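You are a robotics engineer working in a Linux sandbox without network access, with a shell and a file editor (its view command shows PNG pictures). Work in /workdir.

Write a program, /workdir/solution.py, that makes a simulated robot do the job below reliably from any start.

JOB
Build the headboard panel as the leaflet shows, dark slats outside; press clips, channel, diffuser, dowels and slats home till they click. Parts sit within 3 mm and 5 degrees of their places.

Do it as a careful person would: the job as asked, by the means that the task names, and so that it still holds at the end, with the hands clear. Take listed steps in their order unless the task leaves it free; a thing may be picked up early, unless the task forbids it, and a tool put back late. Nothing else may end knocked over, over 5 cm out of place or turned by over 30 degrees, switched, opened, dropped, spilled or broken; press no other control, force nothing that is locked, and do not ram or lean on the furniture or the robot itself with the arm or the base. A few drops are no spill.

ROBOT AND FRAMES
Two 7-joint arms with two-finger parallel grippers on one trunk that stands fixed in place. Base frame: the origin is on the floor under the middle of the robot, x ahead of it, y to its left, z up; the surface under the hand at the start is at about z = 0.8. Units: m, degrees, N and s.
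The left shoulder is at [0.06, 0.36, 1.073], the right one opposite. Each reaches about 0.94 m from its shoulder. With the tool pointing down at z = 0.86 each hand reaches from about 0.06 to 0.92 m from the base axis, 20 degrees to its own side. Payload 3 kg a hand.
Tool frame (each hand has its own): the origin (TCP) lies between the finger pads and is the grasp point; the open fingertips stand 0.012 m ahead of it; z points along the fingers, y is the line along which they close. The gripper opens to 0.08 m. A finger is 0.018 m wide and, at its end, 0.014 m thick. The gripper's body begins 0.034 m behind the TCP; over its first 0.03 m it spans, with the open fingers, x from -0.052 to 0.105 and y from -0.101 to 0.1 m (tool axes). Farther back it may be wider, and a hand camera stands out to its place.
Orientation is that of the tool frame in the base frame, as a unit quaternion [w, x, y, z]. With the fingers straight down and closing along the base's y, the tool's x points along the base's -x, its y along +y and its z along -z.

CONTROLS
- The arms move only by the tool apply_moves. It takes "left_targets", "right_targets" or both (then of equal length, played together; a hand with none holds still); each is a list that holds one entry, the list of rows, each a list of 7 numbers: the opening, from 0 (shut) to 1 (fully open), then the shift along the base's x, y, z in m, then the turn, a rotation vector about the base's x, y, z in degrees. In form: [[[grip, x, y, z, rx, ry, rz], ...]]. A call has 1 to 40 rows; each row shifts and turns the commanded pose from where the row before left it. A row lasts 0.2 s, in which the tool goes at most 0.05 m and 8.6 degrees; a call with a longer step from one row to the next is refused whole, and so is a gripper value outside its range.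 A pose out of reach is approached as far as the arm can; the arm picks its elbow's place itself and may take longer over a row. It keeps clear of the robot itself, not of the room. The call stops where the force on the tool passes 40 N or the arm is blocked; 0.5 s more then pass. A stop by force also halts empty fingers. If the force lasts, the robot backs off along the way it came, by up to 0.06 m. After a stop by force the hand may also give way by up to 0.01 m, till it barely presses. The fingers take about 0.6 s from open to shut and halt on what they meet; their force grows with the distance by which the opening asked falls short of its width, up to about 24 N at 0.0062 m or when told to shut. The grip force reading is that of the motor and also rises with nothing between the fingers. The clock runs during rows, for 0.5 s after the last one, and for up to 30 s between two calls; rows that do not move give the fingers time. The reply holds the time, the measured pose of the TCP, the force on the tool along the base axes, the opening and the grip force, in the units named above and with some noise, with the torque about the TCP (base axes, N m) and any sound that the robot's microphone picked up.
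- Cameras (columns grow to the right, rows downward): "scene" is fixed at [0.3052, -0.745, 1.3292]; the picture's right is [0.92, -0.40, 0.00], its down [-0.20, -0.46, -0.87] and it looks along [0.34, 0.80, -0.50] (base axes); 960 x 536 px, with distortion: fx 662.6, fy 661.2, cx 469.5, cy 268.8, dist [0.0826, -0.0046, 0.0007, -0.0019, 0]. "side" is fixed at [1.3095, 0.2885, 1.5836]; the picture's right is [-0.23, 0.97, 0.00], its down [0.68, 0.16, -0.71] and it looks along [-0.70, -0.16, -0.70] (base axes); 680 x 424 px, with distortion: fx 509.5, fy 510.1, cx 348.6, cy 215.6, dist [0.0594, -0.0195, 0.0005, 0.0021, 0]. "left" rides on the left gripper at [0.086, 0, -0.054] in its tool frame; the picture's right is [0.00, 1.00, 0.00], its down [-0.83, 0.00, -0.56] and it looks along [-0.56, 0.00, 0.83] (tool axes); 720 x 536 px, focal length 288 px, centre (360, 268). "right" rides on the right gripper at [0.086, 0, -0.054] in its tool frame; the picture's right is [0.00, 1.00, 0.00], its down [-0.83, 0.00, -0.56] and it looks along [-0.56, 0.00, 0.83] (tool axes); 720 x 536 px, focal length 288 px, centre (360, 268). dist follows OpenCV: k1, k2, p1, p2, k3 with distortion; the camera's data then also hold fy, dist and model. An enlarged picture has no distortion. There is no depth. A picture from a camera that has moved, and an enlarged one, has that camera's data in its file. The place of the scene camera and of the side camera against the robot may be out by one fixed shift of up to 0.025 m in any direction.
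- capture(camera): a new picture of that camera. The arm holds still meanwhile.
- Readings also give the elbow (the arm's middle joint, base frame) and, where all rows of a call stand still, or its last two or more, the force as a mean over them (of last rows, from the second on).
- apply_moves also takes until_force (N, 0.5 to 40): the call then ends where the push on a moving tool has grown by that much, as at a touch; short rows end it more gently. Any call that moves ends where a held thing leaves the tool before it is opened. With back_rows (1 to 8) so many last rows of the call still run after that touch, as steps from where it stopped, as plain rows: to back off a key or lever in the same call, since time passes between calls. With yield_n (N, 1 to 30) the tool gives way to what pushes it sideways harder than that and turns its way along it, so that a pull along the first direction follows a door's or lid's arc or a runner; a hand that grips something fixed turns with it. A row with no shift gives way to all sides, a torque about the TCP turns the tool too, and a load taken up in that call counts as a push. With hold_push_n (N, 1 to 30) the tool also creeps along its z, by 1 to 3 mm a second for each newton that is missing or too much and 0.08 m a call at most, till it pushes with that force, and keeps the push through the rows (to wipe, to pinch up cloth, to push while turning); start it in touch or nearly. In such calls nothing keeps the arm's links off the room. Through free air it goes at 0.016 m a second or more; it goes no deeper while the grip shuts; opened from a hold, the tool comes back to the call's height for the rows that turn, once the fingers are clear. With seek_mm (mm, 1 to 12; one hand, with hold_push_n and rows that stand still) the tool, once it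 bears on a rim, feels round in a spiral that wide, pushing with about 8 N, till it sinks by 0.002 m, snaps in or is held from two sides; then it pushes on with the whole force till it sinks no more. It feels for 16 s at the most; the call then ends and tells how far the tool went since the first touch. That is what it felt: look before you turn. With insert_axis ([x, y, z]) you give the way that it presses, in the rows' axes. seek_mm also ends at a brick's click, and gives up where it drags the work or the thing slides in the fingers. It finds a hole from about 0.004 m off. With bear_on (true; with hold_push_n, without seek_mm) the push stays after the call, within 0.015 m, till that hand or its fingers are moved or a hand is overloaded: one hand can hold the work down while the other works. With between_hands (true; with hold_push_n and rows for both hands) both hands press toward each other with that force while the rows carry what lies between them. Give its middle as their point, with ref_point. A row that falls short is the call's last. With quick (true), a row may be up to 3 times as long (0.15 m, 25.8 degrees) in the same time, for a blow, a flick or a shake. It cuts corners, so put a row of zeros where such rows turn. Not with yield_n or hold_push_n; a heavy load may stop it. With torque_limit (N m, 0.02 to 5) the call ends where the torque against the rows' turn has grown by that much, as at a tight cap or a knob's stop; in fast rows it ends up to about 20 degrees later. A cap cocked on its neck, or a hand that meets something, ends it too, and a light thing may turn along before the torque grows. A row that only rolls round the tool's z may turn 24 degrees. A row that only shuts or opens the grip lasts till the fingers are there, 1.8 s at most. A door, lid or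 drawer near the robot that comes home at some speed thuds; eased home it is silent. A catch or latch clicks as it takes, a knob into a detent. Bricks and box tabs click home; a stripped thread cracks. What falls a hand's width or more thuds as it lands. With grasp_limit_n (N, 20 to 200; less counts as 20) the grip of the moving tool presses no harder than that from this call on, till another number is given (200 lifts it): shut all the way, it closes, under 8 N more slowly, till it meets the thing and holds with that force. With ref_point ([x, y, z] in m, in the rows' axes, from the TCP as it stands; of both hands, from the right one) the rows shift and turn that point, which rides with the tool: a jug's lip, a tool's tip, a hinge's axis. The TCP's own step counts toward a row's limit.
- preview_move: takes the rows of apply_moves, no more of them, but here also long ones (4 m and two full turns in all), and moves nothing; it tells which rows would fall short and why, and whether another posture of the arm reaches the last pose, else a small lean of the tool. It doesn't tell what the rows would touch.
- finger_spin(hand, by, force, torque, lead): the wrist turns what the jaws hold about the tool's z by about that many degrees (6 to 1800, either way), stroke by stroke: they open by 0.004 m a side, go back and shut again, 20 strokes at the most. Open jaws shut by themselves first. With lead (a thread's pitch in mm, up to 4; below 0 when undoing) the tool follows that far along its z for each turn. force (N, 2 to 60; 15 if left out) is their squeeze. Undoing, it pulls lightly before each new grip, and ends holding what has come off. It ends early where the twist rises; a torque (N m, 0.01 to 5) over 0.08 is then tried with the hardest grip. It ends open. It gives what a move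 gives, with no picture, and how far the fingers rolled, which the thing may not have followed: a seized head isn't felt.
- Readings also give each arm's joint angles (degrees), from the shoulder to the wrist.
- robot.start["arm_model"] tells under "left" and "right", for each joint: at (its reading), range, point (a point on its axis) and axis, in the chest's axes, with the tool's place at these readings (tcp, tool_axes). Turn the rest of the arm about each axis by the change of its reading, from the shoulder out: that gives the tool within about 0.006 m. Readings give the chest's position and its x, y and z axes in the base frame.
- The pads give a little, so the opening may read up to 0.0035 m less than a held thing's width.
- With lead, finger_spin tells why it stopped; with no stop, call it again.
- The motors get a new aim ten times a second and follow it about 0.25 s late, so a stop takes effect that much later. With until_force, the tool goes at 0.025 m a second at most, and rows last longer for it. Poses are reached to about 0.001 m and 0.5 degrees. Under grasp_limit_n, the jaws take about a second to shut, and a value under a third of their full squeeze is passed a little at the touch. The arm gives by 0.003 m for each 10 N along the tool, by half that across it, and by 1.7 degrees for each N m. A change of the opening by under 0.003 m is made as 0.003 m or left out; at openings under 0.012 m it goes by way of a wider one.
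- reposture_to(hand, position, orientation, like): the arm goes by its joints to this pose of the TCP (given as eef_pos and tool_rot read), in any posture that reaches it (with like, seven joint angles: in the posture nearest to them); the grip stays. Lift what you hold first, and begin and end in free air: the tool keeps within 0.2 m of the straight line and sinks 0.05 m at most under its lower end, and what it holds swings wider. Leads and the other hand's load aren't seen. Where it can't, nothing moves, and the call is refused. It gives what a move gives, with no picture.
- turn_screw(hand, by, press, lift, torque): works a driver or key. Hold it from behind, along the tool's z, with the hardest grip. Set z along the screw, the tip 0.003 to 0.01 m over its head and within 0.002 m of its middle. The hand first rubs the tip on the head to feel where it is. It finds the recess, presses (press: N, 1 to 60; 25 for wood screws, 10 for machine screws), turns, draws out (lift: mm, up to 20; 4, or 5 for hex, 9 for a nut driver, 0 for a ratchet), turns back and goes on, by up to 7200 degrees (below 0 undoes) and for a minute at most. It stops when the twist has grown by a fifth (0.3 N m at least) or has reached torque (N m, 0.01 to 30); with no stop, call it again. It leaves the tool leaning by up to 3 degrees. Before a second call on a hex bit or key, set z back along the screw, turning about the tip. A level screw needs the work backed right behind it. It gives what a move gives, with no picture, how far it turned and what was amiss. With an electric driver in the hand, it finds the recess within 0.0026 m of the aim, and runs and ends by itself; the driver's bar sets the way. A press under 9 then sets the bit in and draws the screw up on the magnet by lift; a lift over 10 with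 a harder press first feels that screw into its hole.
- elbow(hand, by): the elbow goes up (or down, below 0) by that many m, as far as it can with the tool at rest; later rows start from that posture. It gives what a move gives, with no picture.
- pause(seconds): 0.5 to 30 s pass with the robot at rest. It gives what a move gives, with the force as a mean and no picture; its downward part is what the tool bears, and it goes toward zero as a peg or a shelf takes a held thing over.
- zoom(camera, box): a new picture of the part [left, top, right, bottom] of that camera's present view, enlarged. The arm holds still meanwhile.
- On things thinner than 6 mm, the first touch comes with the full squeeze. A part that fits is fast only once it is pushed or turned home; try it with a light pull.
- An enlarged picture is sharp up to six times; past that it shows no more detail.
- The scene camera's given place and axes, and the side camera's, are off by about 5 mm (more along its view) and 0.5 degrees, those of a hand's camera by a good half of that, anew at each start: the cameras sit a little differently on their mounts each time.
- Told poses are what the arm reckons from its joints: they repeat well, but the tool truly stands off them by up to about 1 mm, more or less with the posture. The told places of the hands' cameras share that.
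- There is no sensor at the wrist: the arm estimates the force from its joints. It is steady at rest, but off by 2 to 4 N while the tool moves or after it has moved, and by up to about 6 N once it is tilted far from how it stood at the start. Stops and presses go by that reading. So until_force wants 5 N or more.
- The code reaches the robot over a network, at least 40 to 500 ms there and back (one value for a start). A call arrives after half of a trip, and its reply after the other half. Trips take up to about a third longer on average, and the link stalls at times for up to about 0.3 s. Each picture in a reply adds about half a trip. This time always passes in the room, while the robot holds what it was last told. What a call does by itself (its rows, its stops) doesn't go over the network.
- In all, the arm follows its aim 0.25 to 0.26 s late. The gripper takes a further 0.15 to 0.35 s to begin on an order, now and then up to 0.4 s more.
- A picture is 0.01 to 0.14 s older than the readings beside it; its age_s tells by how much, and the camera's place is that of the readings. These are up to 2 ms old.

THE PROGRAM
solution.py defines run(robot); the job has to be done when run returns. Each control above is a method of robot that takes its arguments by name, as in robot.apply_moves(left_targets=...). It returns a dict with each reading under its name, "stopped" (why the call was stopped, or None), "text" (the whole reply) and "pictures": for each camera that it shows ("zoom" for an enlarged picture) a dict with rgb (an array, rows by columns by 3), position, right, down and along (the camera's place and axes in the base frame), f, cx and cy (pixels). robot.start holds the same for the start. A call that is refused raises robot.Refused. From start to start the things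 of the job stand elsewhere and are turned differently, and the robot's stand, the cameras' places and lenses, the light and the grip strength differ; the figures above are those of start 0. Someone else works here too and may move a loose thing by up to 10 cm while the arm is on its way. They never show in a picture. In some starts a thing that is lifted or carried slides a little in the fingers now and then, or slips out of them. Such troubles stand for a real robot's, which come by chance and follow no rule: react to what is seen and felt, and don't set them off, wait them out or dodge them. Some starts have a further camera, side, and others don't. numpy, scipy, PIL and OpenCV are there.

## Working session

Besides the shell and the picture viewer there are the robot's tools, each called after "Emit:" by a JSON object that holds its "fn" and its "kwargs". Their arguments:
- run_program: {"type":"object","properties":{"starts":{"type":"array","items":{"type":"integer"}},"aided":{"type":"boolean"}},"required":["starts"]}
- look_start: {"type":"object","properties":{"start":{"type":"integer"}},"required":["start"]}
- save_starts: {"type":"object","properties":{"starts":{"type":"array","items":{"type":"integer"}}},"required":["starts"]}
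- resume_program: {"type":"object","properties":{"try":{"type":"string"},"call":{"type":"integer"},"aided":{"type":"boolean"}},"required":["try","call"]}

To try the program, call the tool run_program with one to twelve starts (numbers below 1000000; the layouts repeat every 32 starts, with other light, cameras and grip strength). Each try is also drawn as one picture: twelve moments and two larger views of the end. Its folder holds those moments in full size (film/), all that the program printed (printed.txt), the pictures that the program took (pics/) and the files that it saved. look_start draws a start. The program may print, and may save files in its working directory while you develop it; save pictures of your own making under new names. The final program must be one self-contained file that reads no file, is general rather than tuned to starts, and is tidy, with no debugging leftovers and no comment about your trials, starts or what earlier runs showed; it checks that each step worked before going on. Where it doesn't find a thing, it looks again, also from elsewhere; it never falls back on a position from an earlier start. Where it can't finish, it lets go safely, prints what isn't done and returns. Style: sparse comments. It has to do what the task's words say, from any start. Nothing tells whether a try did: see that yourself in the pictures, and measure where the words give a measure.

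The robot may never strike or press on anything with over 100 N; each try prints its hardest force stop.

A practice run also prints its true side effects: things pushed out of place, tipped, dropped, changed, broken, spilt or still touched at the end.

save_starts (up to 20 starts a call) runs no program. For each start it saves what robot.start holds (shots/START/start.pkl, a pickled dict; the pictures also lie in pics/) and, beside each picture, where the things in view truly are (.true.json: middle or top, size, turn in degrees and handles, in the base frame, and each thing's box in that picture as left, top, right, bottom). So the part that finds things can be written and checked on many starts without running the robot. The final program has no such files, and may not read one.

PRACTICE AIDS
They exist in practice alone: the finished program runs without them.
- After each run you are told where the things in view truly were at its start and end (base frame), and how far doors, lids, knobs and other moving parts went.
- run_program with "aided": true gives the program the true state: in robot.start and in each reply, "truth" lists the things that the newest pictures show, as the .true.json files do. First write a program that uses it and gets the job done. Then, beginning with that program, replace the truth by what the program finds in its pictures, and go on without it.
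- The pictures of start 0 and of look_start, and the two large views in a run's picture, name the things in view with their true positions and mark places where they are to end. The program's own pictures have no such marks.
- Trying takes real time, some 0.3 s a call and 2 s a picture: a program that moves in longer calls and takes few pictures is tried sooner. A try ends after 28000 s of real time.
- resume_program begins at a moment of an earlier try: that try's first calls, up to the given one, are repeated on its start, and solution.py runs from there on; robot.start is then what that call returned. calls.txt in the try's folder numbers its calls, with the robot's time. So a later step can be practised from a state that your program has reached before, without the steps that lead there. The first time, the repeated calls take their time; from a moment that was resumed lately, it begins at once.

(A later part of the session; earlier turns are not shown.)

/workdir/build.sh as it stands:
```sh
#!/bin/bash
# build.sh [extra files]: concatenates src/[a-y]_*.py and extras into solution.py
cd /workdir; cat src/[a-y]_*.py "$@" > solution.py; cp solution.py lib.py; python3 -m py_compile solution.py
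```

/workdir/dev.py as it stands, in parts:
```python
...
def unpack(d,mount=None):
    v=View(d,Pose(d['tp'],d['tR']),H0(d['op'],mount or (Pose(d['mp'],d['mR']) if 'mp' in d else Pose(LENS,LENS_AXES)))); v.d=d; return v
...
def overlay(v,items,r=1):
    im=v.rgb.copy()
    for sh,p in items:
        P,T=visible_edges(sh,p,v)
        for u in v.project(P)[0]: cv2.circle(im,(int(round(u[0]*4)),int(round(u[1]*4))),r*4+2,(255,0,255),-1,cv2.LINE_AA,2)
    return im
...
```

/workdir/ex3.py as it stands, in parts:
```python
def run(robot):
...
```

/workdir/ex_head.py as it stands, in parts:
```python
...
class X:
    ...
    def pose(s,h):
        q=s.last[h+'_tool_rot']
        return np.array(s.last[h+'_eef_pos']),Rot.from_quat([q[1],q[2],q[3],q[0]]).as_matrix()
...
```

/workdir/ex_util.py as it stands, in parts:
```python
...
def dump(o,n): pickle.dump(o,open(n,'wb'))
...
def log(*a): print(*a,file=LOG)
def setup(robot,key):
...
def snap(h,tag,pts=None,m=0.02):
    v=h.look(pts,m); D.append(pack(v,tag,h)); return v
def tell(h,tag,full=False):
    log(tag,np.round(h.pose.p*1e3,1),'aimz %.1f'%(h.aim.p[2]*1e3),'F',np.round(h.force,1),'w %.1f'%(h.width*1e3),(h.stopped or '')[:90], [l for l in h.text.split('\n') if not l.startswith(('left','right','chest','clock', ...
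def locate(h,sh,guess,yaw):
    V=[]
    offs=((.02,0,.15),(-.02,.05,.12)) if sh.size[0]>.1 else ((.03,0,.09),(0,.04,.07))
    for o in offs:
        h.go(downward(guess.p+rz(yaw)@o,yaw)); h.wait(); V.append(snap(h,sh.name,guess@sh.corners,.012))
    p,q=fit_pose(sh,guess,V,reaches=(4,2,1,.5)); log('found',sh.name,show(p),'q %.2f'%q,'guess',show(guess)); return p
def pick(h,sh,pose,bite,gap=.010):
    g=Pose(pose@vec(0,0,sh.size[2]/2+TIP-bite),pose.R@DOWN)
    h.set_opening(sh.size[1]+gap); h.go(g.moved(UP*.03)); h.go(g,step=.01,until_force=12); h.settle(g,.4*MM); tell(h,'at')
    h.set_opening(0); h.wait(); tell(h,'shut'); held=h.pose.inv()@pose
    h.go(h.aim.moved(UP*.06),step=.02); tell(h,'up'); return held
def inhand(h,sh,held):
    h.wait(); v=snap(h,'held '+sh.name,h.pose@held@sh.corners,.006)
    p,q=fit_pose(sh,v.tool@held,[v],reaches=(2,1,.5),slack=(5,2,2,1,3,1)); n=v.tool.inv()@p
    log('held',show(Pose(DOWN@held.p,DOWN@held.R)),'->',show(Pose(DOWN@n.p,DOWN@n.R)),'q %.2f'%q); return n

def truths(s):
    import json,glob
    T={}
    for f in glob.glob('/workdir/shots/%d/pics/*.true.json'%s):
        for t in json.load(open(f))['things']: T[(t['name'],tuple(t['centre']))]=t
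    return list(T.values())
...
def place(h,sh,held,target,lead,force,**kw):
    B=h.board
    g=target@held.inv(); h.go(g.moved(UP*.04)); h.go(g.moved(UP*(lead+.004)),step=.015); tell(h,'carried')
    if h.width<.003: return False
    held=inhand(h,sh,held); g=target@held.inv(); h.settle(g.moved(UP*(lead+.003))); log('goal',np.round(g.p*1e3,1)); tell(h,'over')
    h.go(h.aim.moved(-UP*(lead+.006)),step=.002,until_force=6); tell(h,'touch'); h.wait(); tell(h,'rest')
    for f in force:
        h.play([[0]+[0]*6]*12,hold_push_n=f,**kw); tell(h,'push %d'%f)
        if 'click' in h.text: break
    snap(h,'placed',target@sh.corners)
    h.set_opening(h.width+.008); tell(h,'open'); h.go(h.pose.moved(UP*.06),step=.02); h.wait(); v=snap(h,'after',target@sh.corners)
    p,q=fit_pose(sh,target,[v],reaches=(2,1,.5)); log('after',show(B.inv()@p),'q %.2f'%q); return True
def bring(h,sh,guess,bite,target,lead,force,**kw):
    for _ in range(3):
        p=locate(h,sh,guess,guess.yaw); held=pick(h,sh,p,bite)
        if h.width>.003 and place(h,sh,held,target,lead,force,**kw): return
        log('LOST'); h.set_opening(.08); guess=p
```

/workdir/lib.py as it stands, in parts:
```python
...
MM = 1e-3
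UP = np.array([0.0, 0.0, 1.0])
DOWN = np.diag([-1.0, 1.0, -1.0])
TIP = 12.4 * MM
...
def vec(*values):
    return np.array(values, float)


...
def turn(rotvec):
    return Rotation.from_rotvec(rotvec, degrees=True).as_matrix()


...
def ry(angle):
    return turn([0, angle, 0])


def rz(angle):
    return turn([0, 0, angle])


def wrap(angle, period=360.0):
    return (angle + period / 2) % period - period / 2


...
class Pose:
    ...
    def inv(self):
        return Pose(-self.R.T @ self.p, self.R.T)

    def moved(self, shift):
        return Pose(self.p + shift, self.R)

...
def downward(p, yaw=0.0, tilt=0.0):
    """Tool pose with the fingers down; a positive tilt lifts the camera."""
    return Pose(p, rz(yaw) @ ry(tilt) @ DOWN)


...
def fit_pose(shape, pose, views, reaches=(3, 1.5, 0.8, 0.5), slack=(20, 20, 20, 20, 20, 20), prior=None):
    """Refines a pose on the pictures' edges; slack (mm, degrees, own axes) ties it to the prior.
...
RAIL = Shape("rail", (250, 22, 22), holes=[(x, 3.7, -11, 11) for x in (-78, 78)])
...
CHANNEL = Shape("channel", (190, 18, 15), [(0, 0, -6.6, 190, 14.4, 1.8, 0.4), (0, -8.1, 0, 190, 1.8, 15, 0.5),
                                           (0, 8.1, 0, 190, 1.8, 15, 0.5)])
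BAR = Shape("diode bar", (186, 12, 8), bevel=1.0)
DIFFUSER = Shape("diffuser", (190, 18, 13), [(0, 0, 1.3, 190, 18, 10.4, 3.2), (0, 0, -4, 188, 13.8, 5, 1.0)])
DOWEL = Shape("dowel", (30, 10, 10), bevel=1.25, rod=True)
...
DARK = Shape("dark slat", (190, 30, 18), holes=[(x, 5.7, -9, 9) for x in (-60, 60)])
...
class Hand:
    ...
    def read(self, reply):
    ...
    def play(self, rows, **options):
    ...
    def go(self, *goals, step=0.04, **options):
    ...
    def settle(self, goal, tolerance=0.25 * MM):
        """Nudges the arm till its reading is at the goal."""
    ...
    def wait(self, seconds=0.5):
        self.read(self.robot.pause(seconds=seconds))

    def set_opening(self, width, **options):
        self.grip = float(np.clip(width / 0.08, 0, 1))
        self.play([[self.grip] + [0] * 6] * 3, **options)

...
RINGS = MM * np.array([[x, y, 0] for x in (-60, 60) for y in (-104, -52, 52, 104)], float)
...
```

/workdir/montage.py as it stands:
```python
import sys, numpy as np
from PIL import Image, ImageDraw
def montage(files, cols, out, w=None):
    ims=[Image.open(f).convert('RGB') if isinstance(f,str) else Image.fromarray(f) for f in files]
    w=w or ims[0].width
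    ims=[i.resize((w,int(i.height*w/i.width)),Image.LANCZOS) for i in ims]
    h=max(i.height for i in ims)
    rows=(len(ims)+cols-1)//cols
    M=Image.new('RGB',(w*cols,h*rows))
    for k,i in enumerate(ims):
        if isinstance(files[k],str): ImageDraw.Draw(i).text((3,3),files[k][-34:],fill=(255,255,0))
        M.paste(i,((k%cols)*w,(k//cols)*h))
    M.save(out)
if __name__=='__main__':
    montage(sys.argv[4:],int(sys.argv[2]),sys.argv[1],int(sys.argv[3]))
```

View /workdir/m.png

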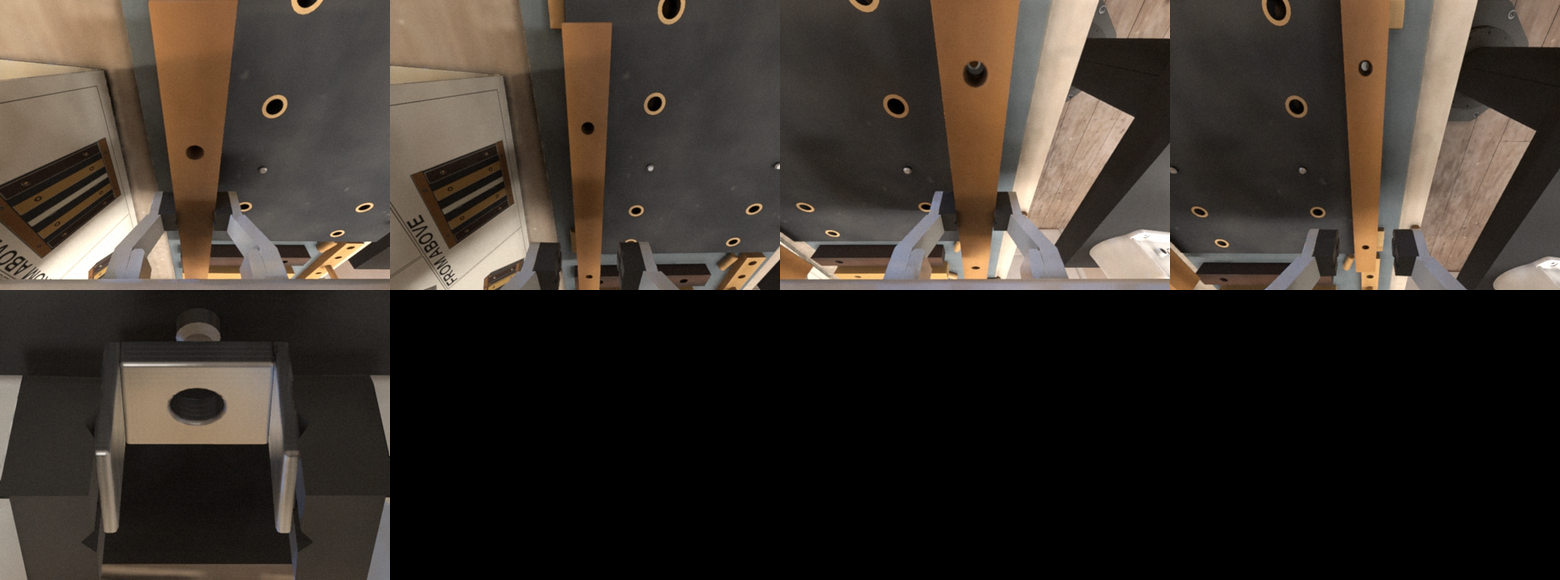

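```bash
cd /workdir
python3 - <<'E'
s=open('ex_util.py').read()
s=s.replace("if 'click' in h.text: break","if 'snap' in h.text: break")
s=s.replace("""    p,q=fit_pose(sh,v.tool@held,[v],reaches=(2,1,.5),slack=(5,2,2,1,3,1)); n=""","""    p,q=max((fit_pose(sh,v.tool@held@Pose([x*MM,0,0]),[v],reaches=(3,1.5,.5),slack=(5,2,2,1,3,1)) for x in ([0,-5,5,-10,10,-15,15,-20,20,-25,25,-30,30] if sh.size[0]>.1 else [0])),key=lambda r:r[1]); n=""")
s=s.replace("def pick(h,sh,pose,bite,gap=.010):\n    g=Pose(pose@vec(0,0,","def pick(h,sh,pose,bite,gap=.010):\n    g=Pose(pose@vec(-.015 if sh in (CHANNEL,BAR,DIFFUSER) else 0,0,")
open('ex_util.py','w').write(s)
s=open('ex3.py').read()
s=s.replace(",30,36]",",30]")
open('ex3.py','w').write(s)
E
./build.sh ex_util.py ex3.py
cat > lg.sh <<'E'
r=${1:-$(ls -d runs/* | tail -1)}; grep -v "^at\|^shut\|^rest\|^up.*\[\]$\|^carried.*\[\]$" $r/log.txt | sed 's/guess.*//; s/stopped in row/stop/; s/(\(right\|left\) hand): the force on the tool changed by as much as was asked; the/UF/; s/ \[\]$//' | cut -c1-200
E
chmod +x lg.sh
```

```text
(no output)
```

Emit:
{"fn": "run_program", "kwargs": {"starts": [2], "aided": true}}

```text
start 2: the program ran to its end; ended at 357 s after 285 calls; force stops 0; side effects: none; picture: runs/010_start2/film.png
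truly, at the start (base frame, m): oak edge rail middle [0.54, -0.345, 0.82], turned 0.0 degrees; oak edge rail middle [0.488, -0.398, 0.82], turned 8.0 degrees; yellow diode bar middle [0.575, -0.237, 0.813], turned -90.0 degrees; steel channel clip middle [0.382, -0.331, 0.814], turned 133.0 degrees; steel channel clip middle [0.425, -0.26, 0.817], turned -90.0 degrees; aluminium light channel middle [0.575, -0.185, 0.816], turned -90.0 degrees; opal diffuser middle [0.575, -0.289, 0.815], turned -90.0 degrees; slat dowel middle [0.479, 0.292, 0.814], turned 46.0 degrees; slat dowel middle [0.517, 0.336, 0.814], turned -91.0 degrees; slat dowel middle [0.459, 0.345, 0.814], turned -94.0 degrees; slat dowel middle [0.393, 0.327, 0.814], turned -85.0 degrees; slat dowel middle [0.378, 0.364, 0.805], turned -168.0 degrees; slat dowel middle [0.425, 0.229, 0.824], turned -90.0 degrees; slat dowel middle [0.455, 0.165, 0.814], turned -17.0 degrees; slat dowel middle [0.368, 0.116, 0.805], turned 1.0 degrees; pale oak slat middle [0.667, 0.396, 0.818], turned 81.0 degrees
truly, at the end (base frame, m): oak edge rail middle [0.708, 0.024, 0.815], turned 86.0 degrees; oak edge rail middle [0.433, 0.0, 0.838], turned 90.0 degrees; yellow diode bar middle [0.553, 0.001, 0.837], turned -90.0 degrees; steel channel clip middle [0.486, 0.001, 0.835], turned 90.0 degrees; steel channel clip middle [0.596, 0.001, 0.835], turned -90.0 degrees; aluminium light channel middle [0.541, 0.001, 0.839], turned -90.0 degrees; opal diffuser middle [0.55, 0.001, 0.85], turned -90.0 degrees; slat dowel middle [0.479, 0.292, 0.814], turned 46.0 degrees; slat dowel middle [0.517, 0.336, 0.814], turned -91.0 degrees; slat dowel middle [0.459, 0.345, 0.814], turned -94.0 degrees; slat dowel middle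 [0.393, 0.327, 0.814], turned -85.0 degrees; slat dowel middle [0.378, 0.364, 0.805], turned -168.0 degrees; slat dowel middle [0.425, 0.229, 0.824], turned -90.0 degrees; slat dowel middle [0.456, 0.165, 0.814], turned -17.0 degrees; slat dowel middle [0.368, 0.116, 0.805], turned 1.0 degrees; pale oak slat middle [0.667, 0.396, 0.818], turned 81.0 degrees
```

```bash
cd /workdir; r=$(ls -d runs/* | tail -1); ./lg.sh; python3 -c "
from dev import *
D=pickle.load(open('$r/D.pkl','rb')); D=[d for d in D if d['tag'].startswith(('held','after'))][-12:]; print([d['tag'] for d in D])
montage([d['rgb'] for d in D],4,'m.png',390)"
```

```text
found rail [ 540.4 -344.9  819.7] yaw 0.0 rv [-0.2  0. ] q 0.70 
held [ 0.   0.2 -8.2] yaw 0.0 rv [-0.1 -0.1] -> [-21.8  -0.   -7.6] yaw 0.1 rv [-0. -0.] q 0.74
goal [648.2  22.4 845.9]
over [648.7  22.4 865.4] aimz 865.2 F [-0.6  0.5 -1.7] w 21.6 
touch [649.   22.7 861.6] aimz 861.6 F [ 1.   0.4 -0.4] w 21.6 stop 5 UF 
open [648.6  21.8 861.8] aimz 861.6 F [ 0.9  0.5 -0.4] w 29.7 
after [107.9  -0.   14.5] yaw 90.3 rv [-4.4  1.6] q 0.38
found rail [ 488.3 -397.8  819.9] yaw 8.1 rv [-0.5 -0. ] q 0.69 
held [ 0.2  0.1 -8.3] yaw 0.1 rv [-0.   0.2] -> [-0.1 -0.1 -8.1] yaw 0.1 rv [-0.   0.5] q 0.72
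goal [432.1   0.6 846.4]
over [431.7   0.2 865.9] aimz 865.8 F [-0.9  1.1 -1.7] w 21.6 
touch [432.3   0.  846.1] aimz 846.1 F [-1.   0.2  3. ] w 21.6 stop 12 UF
open [432.4  -0.1 846.1] aimz 846.1 F [ 0.2 -0.2  1.2] w 29.7 
after [-107.8   -0.7   12. ] yaw 89.8 rv [-0.2  0.5] q 0.74
found clip [ 425.7 -259.8  816.5] yaw -0.1 rv [-0.  -0.3] q 0.84 
held [ 0.1 -0.  -8.2] yaw -0.1 rv [0.1 0.1] -> [ 0.1  0.  -7.9] yaw 0.0 rv [ 0. -1.] q 0.91
goal [595.2   0.6 843.2]
over [594.7   0.4 851.2] aimz 850.8 F [ 0.5  0.3 -0.4] w 22.3 
touch [595.5   0.4 843.9] aimz 843.9 F [-0.2  1.3  0.1] w 22.3 stop 6 UF 
push 8 [595.6   0.6 843.5] aimz 843.9 F [-0.1  0.1  8.5] w 22.3 
push 12 [595.9   0.6 843.4] aimz 843.9 F [-1.3 -0.9 12.4] w 22.3 
push 16 [595.4   0.4 842.5] aimz 843.9 F [-2.1 -1.  15.1] w 22.3  ['heard: snap']
open [595.4   0.5 842.5] aimz 843.9 F [0.2 1.4 0.3] w 30.1 
after [54.7  0.1  8.4] yaw 0.0 rv [ 0.1 -0.8] q 0.90
tilted [ 382.6 -330.8  814.2] yaw 50.3 rv [-22.5 -18.6] 0.7534312301553717
down [ 430.5 -199.   822.5] aimz 822.5 F [ 0.1 -1.  -0.2] w 22.8 stop 14 UF
found clip [ 431.1 -198.7  817.4] yaw 0.5 rv [-0.3 -0.3] q 0.83 
held [-0.6  0.3 -8.7] yaw 0.2 rv [0.1 0.1] -> [ 0.   0.  -9.1] yaw 0.2 rv [ 0.2 -0.4] q 0.93
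goal [485.2   0.6 844.4]
over [485.4   0.6 853. ] aimz 852.7 F [ 1.  -0.1 -1. ] w 22.1 
touch [485.7   0.3 845.3] aimz 845.3 F [ 1.1 -0.9  0.8] w 22.1 stop 6 UF 
push 8 [486.1   0.6 844.7] aimz 845.3 F [-1.2 -3.1  9.4] w 22.1 
push 12 [486.    0.7 844.6] aimz 845.3 F [ 0.2 -3.3 12.7] w 22.1 
push 16 [486.    0.7 843.9] aimz 845.3 F [-4.1 -5.5 14.8] w 22.1  ['heard: snap']
open [486.    0.7 843.8] aimz 845.3 F [ 0.5 -1.2  1.2] w 29.9 
after [-55.4   0.2   8.7] yaw -0.1 rv [ 0.3 -1. ] q 0.90
found channel [ 575.3 -184.5  816.6] yaw -0.0 rv [ 0.3 -0.3] q 0.75 
held [14.8  0.  -9.2] yaw 0.1 rv [0.2 0. ] -> [14.9 -0.  -8.8] yaw 0.0 rv [0.1 0.1] q 0.76
goal [525.2   0.6 847.5]
over [525.    0.6 864.4] aimz 863.8 F [-0.2 -0.3 -1.1] w 17.3 
touch [525.4   1.1 849.1] aimz 849.1 F [-0.6  0.1 -0.3] w 17.3 stop 10 UF
push 8 [525.9   1.1 848.9] aimz 849.1 F [-1.4 -0.5  7.6] w 17.3 
push 12 [526.2   1.2 848.6] aimz 849.1 F [-2.9 -1.5 11.4] w 17.3 
push 16 [525.8   0.9 847.6] aimz 849.1 F [-5.2 -4.5 15.3] w 17.3  ['heard: snap']
open [525.8   0.8 847.6] aimz 849.1 F [0.2 0.  0. ] w 25.3 
after [-0.2  0.2 11.4] yaw -0.1 rv [-1.7 -0.4] q 0.68
found diode bar [ 575.4 -236.5  813.8] yaw -0.0 rv [-7.  -0.1] q 0.69 
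held [ 14.6   0.5 -11.4] yaw 0.2 rv [-0.2 -0.2] -> [ 2.4 -0.3 -9. ] yaw -0.2 rv [-0.2  1.3] q 0.80
goal [537.5   0.8 854.2]
over [536.6   0.6 861.8] aimz 862.1 F [ 1.5 -0.9 -0.7] w 11.5 
touch [536.9   0.6 858.7] aimz 858.7 F [ 1.4 -0.1  0.6] w 11.5 stop 4 UF 
open [536.9   0.6 858.7] aimz 858.7 F [1.  0.1 0.8] w 19.6 
after [-1.8  0.3 28.6] yaw -0.1 rv [1.5 5. ] q 0.89
found diffuser [ 575.4 -288.6  815.9] yaw 0.0 rv [-2.6 -0.1] q 0.91 
held [ 15.2  -0.2 -11.1] yaw -0.3 rv [0.2 0.1] -> [ 7.   0.  -9.4] yaw -0.2 rv [ 0.4 -0.4] q 0.92
goal [533.2   0.6 859.6]
over [533.1   0.7 867.9] aimz 867.6 F [ 1.7  0.1 -0.8] w 17.3 
touch [533.2   1.  861.2] aimz 861.2 F [ 0.4 -0.8  0.2] w 17.3 stop 6 UF 
push 8 [533.6   0.9 861.2] aimz 861.2 F [ 0.  -0.6  7.8] w 17.3 
push 12 [533.6   1.  861.1] aimz 861.2 F [-1.1 -1.5 11.7] w 17.3 
push 16 [533.6   1.3 860.5] aimz 861.2 F [-2.3 -2.4 15.8] w 17.3 
push 20 [533.7   1.4 860.5] aimz 861.2 F [-4.1 -3.9 20.2] w 17.3 
push 25 [533.9   1.6 860.4] aimz 861.2 F [-6.3 -5.8 26.5] w 17.3 
push 30 [534.    1.6 860.4] aimz 861.2 F [-5.8 -4.4 29.7] w 17.3 
open [534.8   1.1 860.5] aimz 861.2 F [ 1.7  0.  -2.3] w 25.3 
after [-0.3  0.2 25. ] yaw -0.1 rv [-29.2  -0.4] q 0.69
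['after', 'held clip', 'after', 'held tilted', 'held clip', 'after', 'held channel', 'after', 'held diode bar', 'after', 'held diffuser', 'after']
```

View /workdir/m.png

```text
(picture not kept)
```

```bash
cd /workdir
cat > t.py <<'E'
from dims2 import *
D=pickle.load(open('runs/010_start2/D.pkl','rb')); V=[unpack(d) for d in D]; print([(i,d['tag']) for i,d in enumerate(D)])
def H(x,z): return Pose(DOWN@vec(x,0,z)*MM,DOWN)
g=lambda t:[v for v in V if v.d['tag']==t]
o=[overlay(g('held rail')[0],[(RAIL,g('held rail')[0].tool@H(0,-8.2))]),overlay(g('held channel')[0],[(CHANNEL,g('held channel')[0].tool@H(15,-9))]),
overlay(g('held diode bar')[0],[(BAR,g('held diode bar')[0].tool@H(14.6,-10.6))]),overlay(g('held diffuser')[0],[(DIFFUSER,g('held diffuser')[0].tool@H(15,-10.7))])]
montage(o,2,'m.png',720)
E
python3 t.py
```

```text
[(0, 'rail'), (1, 'rail'), (2, 'held rail'), (3, 'placed'), (4, 'after'), (5, 'rail'), (6, 'rail'), (7, 'held rail'), (8, 'placed'), (9, 'after'), (10, 'clip'), (11, 'clip'), (12, 'held clip'), (13, 'placed'), (14, 'after'), (15, 'clip'), (16, 'clip'), (17, 'clip'), (18, 'held tilted'), (19, 'clip'), (20, 'clip'), (21, 'held clip'), (22, 'placed'), (23, 'after'), (24, 'channel'), (25, 'channel'), (26, 'held channel'), (27, 'placed'), (28, 'after'), (29, 'diode bar'), (30, 'diode bar'), (31, 'held diode bar'), (32, 'placed'), (33, 'after'), (34, 'diffuser'), (35, 'diffuser'), (36, 'held diffuser'), (37, 'placed'), (38, 'after')]
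```

View /workdir/m.png

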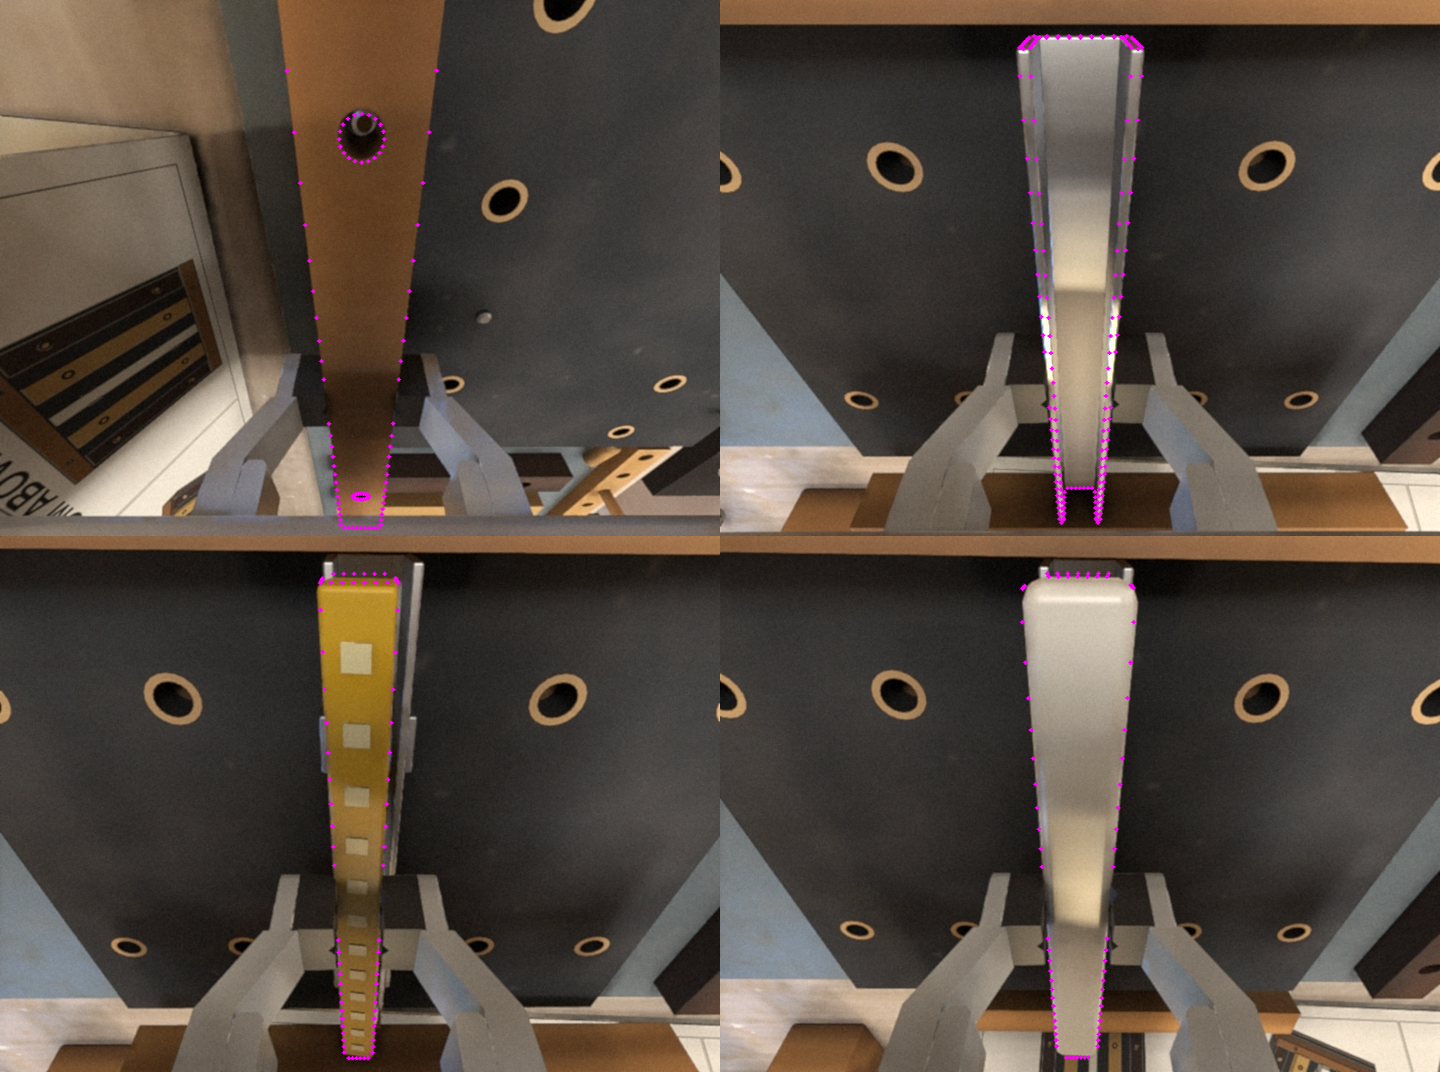

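```bash
cd /workdir; python3 - <<'E'
s=open('ex_util.py').read()
s=s.replace("([0,-5,5,-10,10,-15,15,-20,20,-25,25,-30,30] if sh.size[0]>.1 else [0])","[0]")
open('ex_util.py','w').write(s)
E
cat > ex4.py <<'E'
def run(robot):
  try:
    L,R=setup(robot,'2'); T=truths(2)
    for h in (L,R): h.go(downward([.42,h.side*.42,1.1]))
    dow=[t for t in T if 'dowel' in t['name']]
    AX=np.array([[0,0,1],[0,1,0],[-1,0,0]]).T@np.eye(3)   # rod axis along tool z
    def dshow(p): return '%s axis %s'%(np.round(p.p*1e3,1),np.round(p.R[:,0],3))
    def rod_in_hand(h,held):
        h.wait(); v=snap(h,'held dowel',h.pose@held@DOWEL.corners,.008)
        p,q=fit_pose(DOWEL,v.tool@held,[v],reaches=(2,1,.5),slack=(3,1,3,.01,5,1)); n=v.tool.inv()@p; log('held',dshow(held),'->',dshow(n),'q %.2f'%q); return n
    def insert(h,held,ring,push):
        B=h.board; g=downward(B@ring+UP*.07,0); h.go(g); 
        def goal(held):
            R0=downward([0,0,0]).R; a=R0@held.R[:,0]; a*=-np.sign(a[2]); Rg=turn(np.degrees(np.cross(a,-UP)))@R0
            return Pose(B@ring-Rg@held.p,Rg)
        h.go(goal(held).moved(UP*.020),step=.015); held=rod_in_hand(h,held); g=goal(held); h.settle(g.moved(UP*.018)); log('goal',np.round(g.p*1e3,1)); tell(h,'over')
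        h.go(h.aim.moved(-UP*.022),step=.002,until_force=6); tell(h,'touch')
        for f in push:
            h.play([[0]+[0]*6]*12,hold_push_n=f); tell(h,'push %d'%f)
            if 'snap' in h.text: break
        h.set_opening(.02); h.go(h.pose.moved(UP*.04),step=.02); h.wait(); v=snap(h,'after',B@ring,.025)
        p,q=fit_pose(DOWEL,B@Pose(ring,ry(90)),[v],reaches=(2,1,.5),slack=(5,.3,.3,.01,2,2)); log('after',dshow(B.inv()@p),'q %.2f'%q)
        h.go(downward([.45,h.side*.3,1.0]))
    for k,ring,push in ((6,0,[8,12,16,20,25,30]),(0,3,[]),(1,3,[8,12,16,20,25,30]),(2,4,[20])):
        t=dow[k]; h=L
        yaw=wrap(t['yaw']+90,180); p=locate(h,DOWEL,Pose(t['centre'],rz(yaw)),0)
        yaw=wrap(p.yaw,180); g=downward(p.p+rz(yaw)@vec(-.012,0,.0089),yaw)
        h.set_opening(.022); h.go(g.moved(UP*.03)); h.go(g,step=.01,until_force=10); h.settle(g,.4*MM); tell(h,'at'); h.set_opening(0); tell(h,'Shut')
        held=Pose((h.pose.inv()@p).p); h.go(h.aim.moved(UP*.05),step=.02)
        meet=vec(0,0,.085)
        G=downward([0,0,0],-90,-45); G=Pose(L.board@meet-G.R@held.p,G.R); h.go(G); tell(h,'presented'); log(h.joints); held=rod_in_hand(h,held)
        rod=R.board@L.board.inv()@h.pose@held
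        Q=downward([0,0,0],90,-45); Q=Pose(rod.p-Q.R[:,2]*(TIP+.003),Q.R)
        R.set_opening(.024); R.go(Q.moved(-Q.R[:,2]*.08)); R.go(Q.moved(-Q.R[:,2]*.025),step=.02); tell(R,'near'); log(R.joints); R.wait()
        v=snap(R,'offer',rod@DOWEL.corners,.02); p,q=fit_pose(DOWEL,rod,[v],reaches=(2,1,.5),slack=(1,1,1,.01,1,1)); log('offer',dshow(rod),dshow(p),'%.2f'%q)
        R.go(Q,step=.008,until_force=8); R.settle(Q); tell(R,'round'); R.set_opening(0); tell(R,'Shut'); tell(L,'giver'); snap(R,'both')
        held=Pose((R.pose.inv()@rod).p*[1,0,1],AX)
        L.set_opening(.022); L.go(L.aim.moved(-L.aim.R[:,2]*.05),step=.02); L.go(downward([.45,.3,1.0])); tell(R,'taken')
        if R.width<.003: continue
        insert(R,held,RINGS[ring],push)
        if not push:
            g=downward(L.board@RINGS[ring]+UP*(.016+.0004)); L.go(g.moved(UP*.04)); L.go(g,step=.01,until_force=8); L.settle(g); tell(L,'At'); L.set_opening(0); L.go(L.aim.moved(UP*.04),step=.01); tell(L,'drawn')
            insert(L,Pose([0,0,.0154],AX),RINGS[7],[8,12,16,20,25,30])
    L.go(downward([.5,.25,1.05])); snap(L,'slats')
    bring(L,DARK,Pose([.575,.158,.818]),.012,L.board@Pose([0,.104,.009]),.016,[8,12,16,20,25,30])
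  finally: dump(D,'D.pkl')
E
./build.sh ex_util.py ex4.py
```

```text
(no output)
```

Emit:
{"fn": "run_program", "kwargs": {"starts": [2], "aided": true}}

```text
start 2: the program ran to its end; ended at 379 s after 275 calls; force stops 6, the hardest at 80 N; side effects: none; picture: runs/011_start2/film.png
truly, at the start (base frame, m): oak edge rail middle [0.54, -0.345, 0.82], turned 0.0 degrees; oak edge rail middle [0.488, -0.398, 0.82], turned 8.0 degrees; yellow diode bar middle [0.575, -0.237, 0.813], turned -90.0 degrees; steel channel clip middle [0.382, -0.331, 0.814], turned 133.0 degrees; steel channel clip middle [0.425, -0.26, 0.817], turned -90.0 degrees; aluminium light channel middle [0.575, -0.185, 0.816], turned -90.0 degrees; opal diffuser middle [0.575, -0.289, 0.815], turned -90.0 degrees; slat dowel middle [0.479, 0.292, 0.814], turned 46.0 degrees; slat dowel middle [0.517, 0.336, 0.814], turned -91.0 degrees; slat dowel middle [0.459, 0.345, 0.814], turned -94.0 degrees; slat dowel middle [0.393, 0.327, 0.814], turned -85.0 degrees; slat dowel middle [0.378, 0.364, 0.805], turned -168.0 degrees; slat dowel middle [0.425, 0.229, 0.824], turned -90.0 degrees; slat dowel middle [0.455, 0.165, 0.814], turned -17.0 degrees; slat dowel middle [0.368, 0.116, 0.805], turned 1.0 degrees; pale oak slat middle [0.667, 0.396, 0.818], turned 81.0 degrees
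truly, at the end (base frame, m): oak edge rail middle [0.54, -0.345, 0.82], turned 0.0 degrees; oak edge rail middle [0.488, -0.398, 0.82], turned 8.0 degrees; yellow diode bar middle [0.575, -0.237, 0.813], turned -90.0 degrees; steel channel clip middle [0.382, -0.331, 0.814], turned 134.0 degrees; steel channel clip middle [0.425, -0.26, 0.817], turned -90.0 degrees; aluminium light channel middle [0.575, -0.185, 0.816], turned -90.0 degrees; opal diffuser middle [0.575, -0.289, 0.815], turned -90.0 degrees; slat dowel middle [0.615, 0.104, 0.832], turned -89.0 degrees; slat dowel middle [0.485, 0.101, 0.842], turned 16.0 degrees; slat dowel middle [0.459, 0.345, 0.814], turned -95.0 degrees; slat dowel middle [0.393, 0.327, 0.814], turned -85.0 degrees; slat dowel middle [0.378, 0.364, 0.805], turned -168.0 degrees; slat dowel middle [0.425, 0.229, 0.824], turned -90.0 degrees; slat dowel middle [0.456, 0.165, 0.814], turned -17.0 degrees; slat dowel middle [0.368, 0.116, 0.805], turned 1.0 degrees; pale oak slat middle [0.667, 0.396, 0.818], turned 81.0 degrees
```

```bash
cd /workdir; r=$(ls -d runs/* | tail -1); ./lg.sh; python3 -c "
from dev import *
D=pickle.load(open('$r/D.pkl','rb')); D=D[:7]+D[-5:]; print([d['tag'] for d in D])
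montage([d['rgb'] for d in D],4,'m.png',390)"
```

```text
found dowel [454.5 164.7 814. ] yaw 72.8 rv [-0.   0.1] q 0.89 
Shut [452.9 152.9 830.8] aimz 831.0 F [ 2.1 -1.5  0.5] w 0.0  ['stops so far: 1, the hardest at 44 N']
presented [538.7  20.7 914.7] aimz 915.7 F [ 0.4 -3.8 -0.1] w 0.0  ['stops so far: 1, the hardest at 44 N']
[-49.5, 71.0, 74.6, 128.5, -57.3, 24.9, -35.0]
held [-11.8   1.9  16.8] axis [1. 0. 0.] -> [-12.8   1.9  15.6] axis [ 1.  0. -0.] q 0.31
near [540.8 -27.  941.8] aimz 941.4 F [ 1.2 -1.4  0. ] w 23.7  ['stops so far: 1, the hardest at 44 N']
[73.3, 18.9, -48.0, 126.7, 82.9, 52.1, -123.5]
offer [541.5   1.  912.8] axis [-0.    0.71 -0.7 ] [542.4   0.9 911.6] axis [ 0.01  0.71 -0.7 ] 0.53
round [541.4  -9.8 923.6] aimz 923.7 F [ 1.8 -1.6 -0.8] w 23.7  ['stops so far: 1, the hardest at 44 N']
Shut [541.4  -9.8 923.7] aimz 923.7 F [ 1.7 -1.6 -0.9] w 0.0  ['stops so far: 1, the hardest at 44 N']
giver [538.9  20.6 914.6] aimz 915.7 F [ 1.3 -3.6  0.3] w 0.0  ['stops so far: 1, the hardest at 44 N']
taken [541.4  -9.8 923.7] aimz 923.7 F [ 1.7 -1.6 -0.9] w 0.0  ['stops so far: 1, the hardest at 44 N']
found dowel [478.2 291.8 813.6] yaw -44.3 rv [ 0.  -0.2] q 0.91 
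Shut [469.9 300.6 822.5] aimz 822.8 F [ 1.6 -1.5  1. ] w 8.5  ['stops so far: 1, the hardest at 44 N']
presented [541.9  16.4 908.3] aimz 909.8 F [  0.2  11.1 -10.9] w 8.5  ['stops so far: 1, the hardest at 44 N']
[-47.9, 70.3, 73.3, 127.7, -56.3, 23.6, -35.3]
held [-12.1  -0.5   8.9] axis [1. 0. 0.] -> [-9.9 -0.3  8.1] axis [ 1.   -0.    0.09] q 0.61
near [542.  -24.2 938.2] aimz 938.3 F [ 1.9 -3.  -1.3] w 23.9  ['stops so far: 1, the hardest at 44 N']
[72.5, 19.7, -47.1, 126.1, 82.9, 52.4, -123.0]
offer [542.5   4.  909.7] axis [-0.01  0.65 -0.76] [541.    4.2 909.3] axis [ 0.    0.64 -0.77] 0.61
round [542.4  -6.9 921. ] aimz 919.9 F [ 0.3 -5.8  1.5] w 24.2  ['stops so far: 1, the hardest at 44 N']
Shut [542.1  -6.8 921. ] aimz 919.9 F [-1.6 -6.1  2.2] w 9.2  ['stops so far: 1, the hardest at 44 N']
giver [542.   16.3 908.3] aimz 909.8 F [  0.8  11.  -11. ] w 8.5  ['stops so far: 1, the hardest at 44 N']
taken [542.1  -6.8 921. ] aimz 919.9 F [-1.6 -6.1  2.2] w 9.2  ['stops so far: 1, the hardest at 44 N']
held [ 0.4 -0.  15.6] axis [0. 0. 1.] -> [ 0.  -0.1 14.5] axis [-0.08 -0.    1.  ] q 0.72
goal [481.3 104.7 841.7]
over [480.7 104.9 859.6] aimz 859.0 F [ 1.  -1.  -1.4] w 9.2  ['stops so far: 1, the hardest at 44 N']
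touch [481.3 104.6 852.7] aimz 852.7 F [ 0.8 -1.   1. ] w 9.2 stop 6 UF  ['stops so far: 1, the hardest at 44 N']
after [-60.  104.   -0.4] axis [ 0.01 -0.01 -1.  ] q 0.36
At [479.7 104.3 843.6] aimz 842.9 F [ 1.4 -0.8 -0.2] w 21.6  ['stops so far: 1, the hardest at 44 N']
drawn [478.8 104.6 882.7] aimz 882.9 F [ 0.4 -0.5  0.9] w 8.5  ['stops so far: 1, the hardest at 44 N']
held [ 0.   0.  15.4] axis [0. 0. 1.] -> [ 1.4  0.1 14.2] axis [0.01 0.   1.  ] q 0.35
goal [600.7 104.  841.3]
over [601.3 103.5 859.4] aimz 858.6 F [ 0.8 -2.4  0.9] w 8.5  ['stops so far: 1, the hardest at 44 N']
touch [601.  103.1 843.7] aimz 843.7 F [ 2.7 -1.9  1.6] w 8.5 stop 11 UF  ['stops so far: 1, the hardest at 44 N']
push 8 [601.2 103.1 843.7] aimz 843.7 F [-0.6 -1.8  8.6] w 8.5  ['stops so far: 1, the hardest at 44 N']
push 12 [601.2 103.2 843.6] aimz 843.7 F [ 0.9 -2.5 12.1] w 8.5  ['stops so far: 1, the hardest at 44 N']
push 16 [601.9 103.4 842.7] aimz 843.7 F [-0.2 -0.8 17.7] w 8.5  ['stops so far: 1, the hardest at 44 N']
push 20 [602.4 103.3 839.7] aimz 843.7 F [-1.5  0.5 20.1] w 8.5  ['stops so far: 1, the hardest at 44 N']
push 25 [602.6 103.2 839.2] aimz 843.7 F [-0.5  0.  24.3] w 8.7  ['stops so far: 1, the hardest at 44 N']
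push 30 [602.6 103.2 839.2] aimz 843.7 F [-2.8  1.6 31.1] w 8.5  ['stops so far: 1, the hardest at 44 N']
after [ 60.  103.8  -0.1] axis [ 0.01  0.   -1.  ] q 0.33
found dowel [516.5 335.7 813.8] yaw -1.3 rv [ 0.  -0.1] q 0.94 
Shut [504.6 336.  823. ] aimz 824.0 F [ 3.4 -0.9  1. ] w 8.5  ['stops so far: 1, the hardest at 44 N']
presented [540.4  16.5 908.5] aimz 910.1 F [-0.7 -2.8 -0.3] w 8.5  ['stops so far: 1, the hardest at 44 N']
[-45.4, 61.7, 70.6, 129.8, -42.6, 17.3, -44.0]
held [-12.   -0.1   9.1] axis [1. 0. 0.] -> [-11.7  -0.1   8.1] axis [1. 0. 0.] q 0.83
near [542.1 -25.2 939. ] aimz 939.6 F [ 0.7 -1.8 -1.3] w 24.2  ['stops so far: 1, the hardest at 44 N']
[149.8, -26.1, -118.2, 129.7, 47.4, 23.8, -106.7]
offer [541.    3.2 911. ] axis [ 0.    0.71 -0.71] [541.   2. 912.] axis [ 0.    0.7  -0.71] 0.87
round [541.6  -8.  921.7] aimz 922.5 F [ 0.8 -0.6 -0.9] w 24.2  ['stops so far: 1, the hardest at 44 N']
Shut [541.1  -7.5 921.9] aimz 922.5 F [ 1.1 -0.2  0.1] w 9.0  ['stops so far: 1, the hardest at 44 N']
giver [540.3  16.8 908.4] aimz 910.1 F [-0.6 -2.7 -0.3] w 8.5  ['stops so far: 1, the hardest at 44 N']
taken [541.1  -7.5 921.9] aimz 922.5 F [ 1.1 -0.2  0.1] w 9.0  ['stops so far: 1, the hardest at 44 N']
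held [ 0.2  0.  15.3] axis [0. 0. 1.] -> [ 1.1  0.  13.5] axis [0. 0. 1.] q 0.93
goal [481.2 104.6 840.8]
over [484.6 100.  859.6] aimz 851.5 F [-0.8 -0.8  1.2] w 9.0  ['stops so far: 1, the hardest at 44 N']
touch [484.7 100.  856.9] aimz 856.9 F [-1.4 -1.1  1.1] w 9.0 stop 4 UF  ['stops so far: 1, the hardest at 44 N']
push 8 [484.8 100.1 856.9] aimz 856.9 F [-2.6 -3.   9.5] w 9.0  ['stops so far: 1, the hardest at 44 N']
push 12 [484.9 100.3 856.8] aimz 856.9 F [-2.9 -3.6 11.6] w 9.0  ['stops so far: 1, the hardest at 44 N']
push 16 [484.9 100.5 856.8] aimz 856.9 F [-3.3 -4.5 15.7] w 9.0  ['stops so far: 1, the hardest at 44 N']
push 20 [485.  100.8 856.6] aimz 856.9 F [-2.5 -3.5 19.4] w 9.0  ['stops so far: 1, the hardest at 44 N']
push 25 [485.1 100.8 851.4] aimz 856.9 F [-2.7 -4.  24.3] w 9.2  ['stops so far: 1, the hardest at 44 N']
push 30 [485.3 101.1 851.4] aimz 856.9 F [-3.3 -5.9 29.8] w 9.2  ['stops so far: 1, the hardest at 44 N']
after [-60.  104.    0.1] axis [ 0.    0.01 -1.  ] q 0.38
found dowel [458.3 344.7 814.2] yaw -4.6 rv [-0.   0.3] q 0.94 
Shut [447.6 346.3 830.8] aimz 830.6 F [-0.6 -0.5  2.2] w 0.0  ['stops so far: 3, the hardest at 80 N']
presented [539.4  20.3 916.3] aimz 916.0 F [-0.6 -1.8 -0.3] w 0.0  ['stops so far: 3, the hardest at 80 N']
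[-45.7, 57.8, 71.1, 131.5, -33.9, 15.5, -50.1]
held [-11.   -0.4  16.5] axis [1. 0. 0.] -> [-11.9  -0.6  15.2] axis [ 1.   -0.    0.01] q 0.38
near [540.2 -26.8 942.5] aimz 942.8 F [ 1.1 -1.5 -1. ] w 24.2  ['stops so far: 3, the hardest at 80 N']
[126.3, -80.5, -98.4, 128.1, -67.4, 35.5, -28.5]
offer [539.8   1.9 914.2] axis [-0.01  0.7  -0.72] [538.4   1.8 913.5] axis [-0.02  0.7  -0.71] 0.52
round [540.5  -9.2 924.8] aimz 924.7 F [ 2.5 -0.3 -1. ] w 24.2  ['stops so far: 3, the hardest at 80 N']
Shut [540.3  -9.  925. ] aimz 924.7 F [ 2.7 -0.8 -0.7] w 0.0  ['stops so far: 3, the hardest at 80 N']
giver [539.5  20.6 916.3] aimz 916.0 F [-0.2 -1.8  0.2] w 0.0  ['stops so far: 3, the hardest at 80 N']
taken [540.3  -9.  925. ] aimz 924.7 F [ 2.7 -0.8 -0.7] w 0.0  ['stops so far: 3, the hardest at 80 N']
found dark slat [576.2 158.3 817.6] yaw 0.2 rv [-11.6  -0.7] q 0.26 
up [575.6 161.  903.9] aimz 904.4 F [ 1.2 -1.2  0.5] w 0.0  ['stops so far: 4, the hardest at 80 N']
LOST
found dark slat [575.8 157.6 817.5] yaw 0.5 rv [-12.3   0.2] q 0.26 
up [575.9 160.4 904.4] aimz 905.9 F [ 1.1 -1.   1.6] w 0.0  ['stops so far: 5, the hardest at 80 N']
LOST
found dark slat [575.2 156.5 819.2] yaw 0.7 rv [-16.5   0.1] q 0.27 
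up [574.9 159.8 906.7] aimz 907.2 F [ 1.5 -0.9 -0.5] w 0.0  ['stops so far: 6, the hardest at 80 N']
LOST
['dowel', 'dowel', 'held dowel', 'offer', 'both', 'dowel', 'dowel', 'dark slat', 'dark slat', 'dark slat', 'dark slat', 'dark slat']
```

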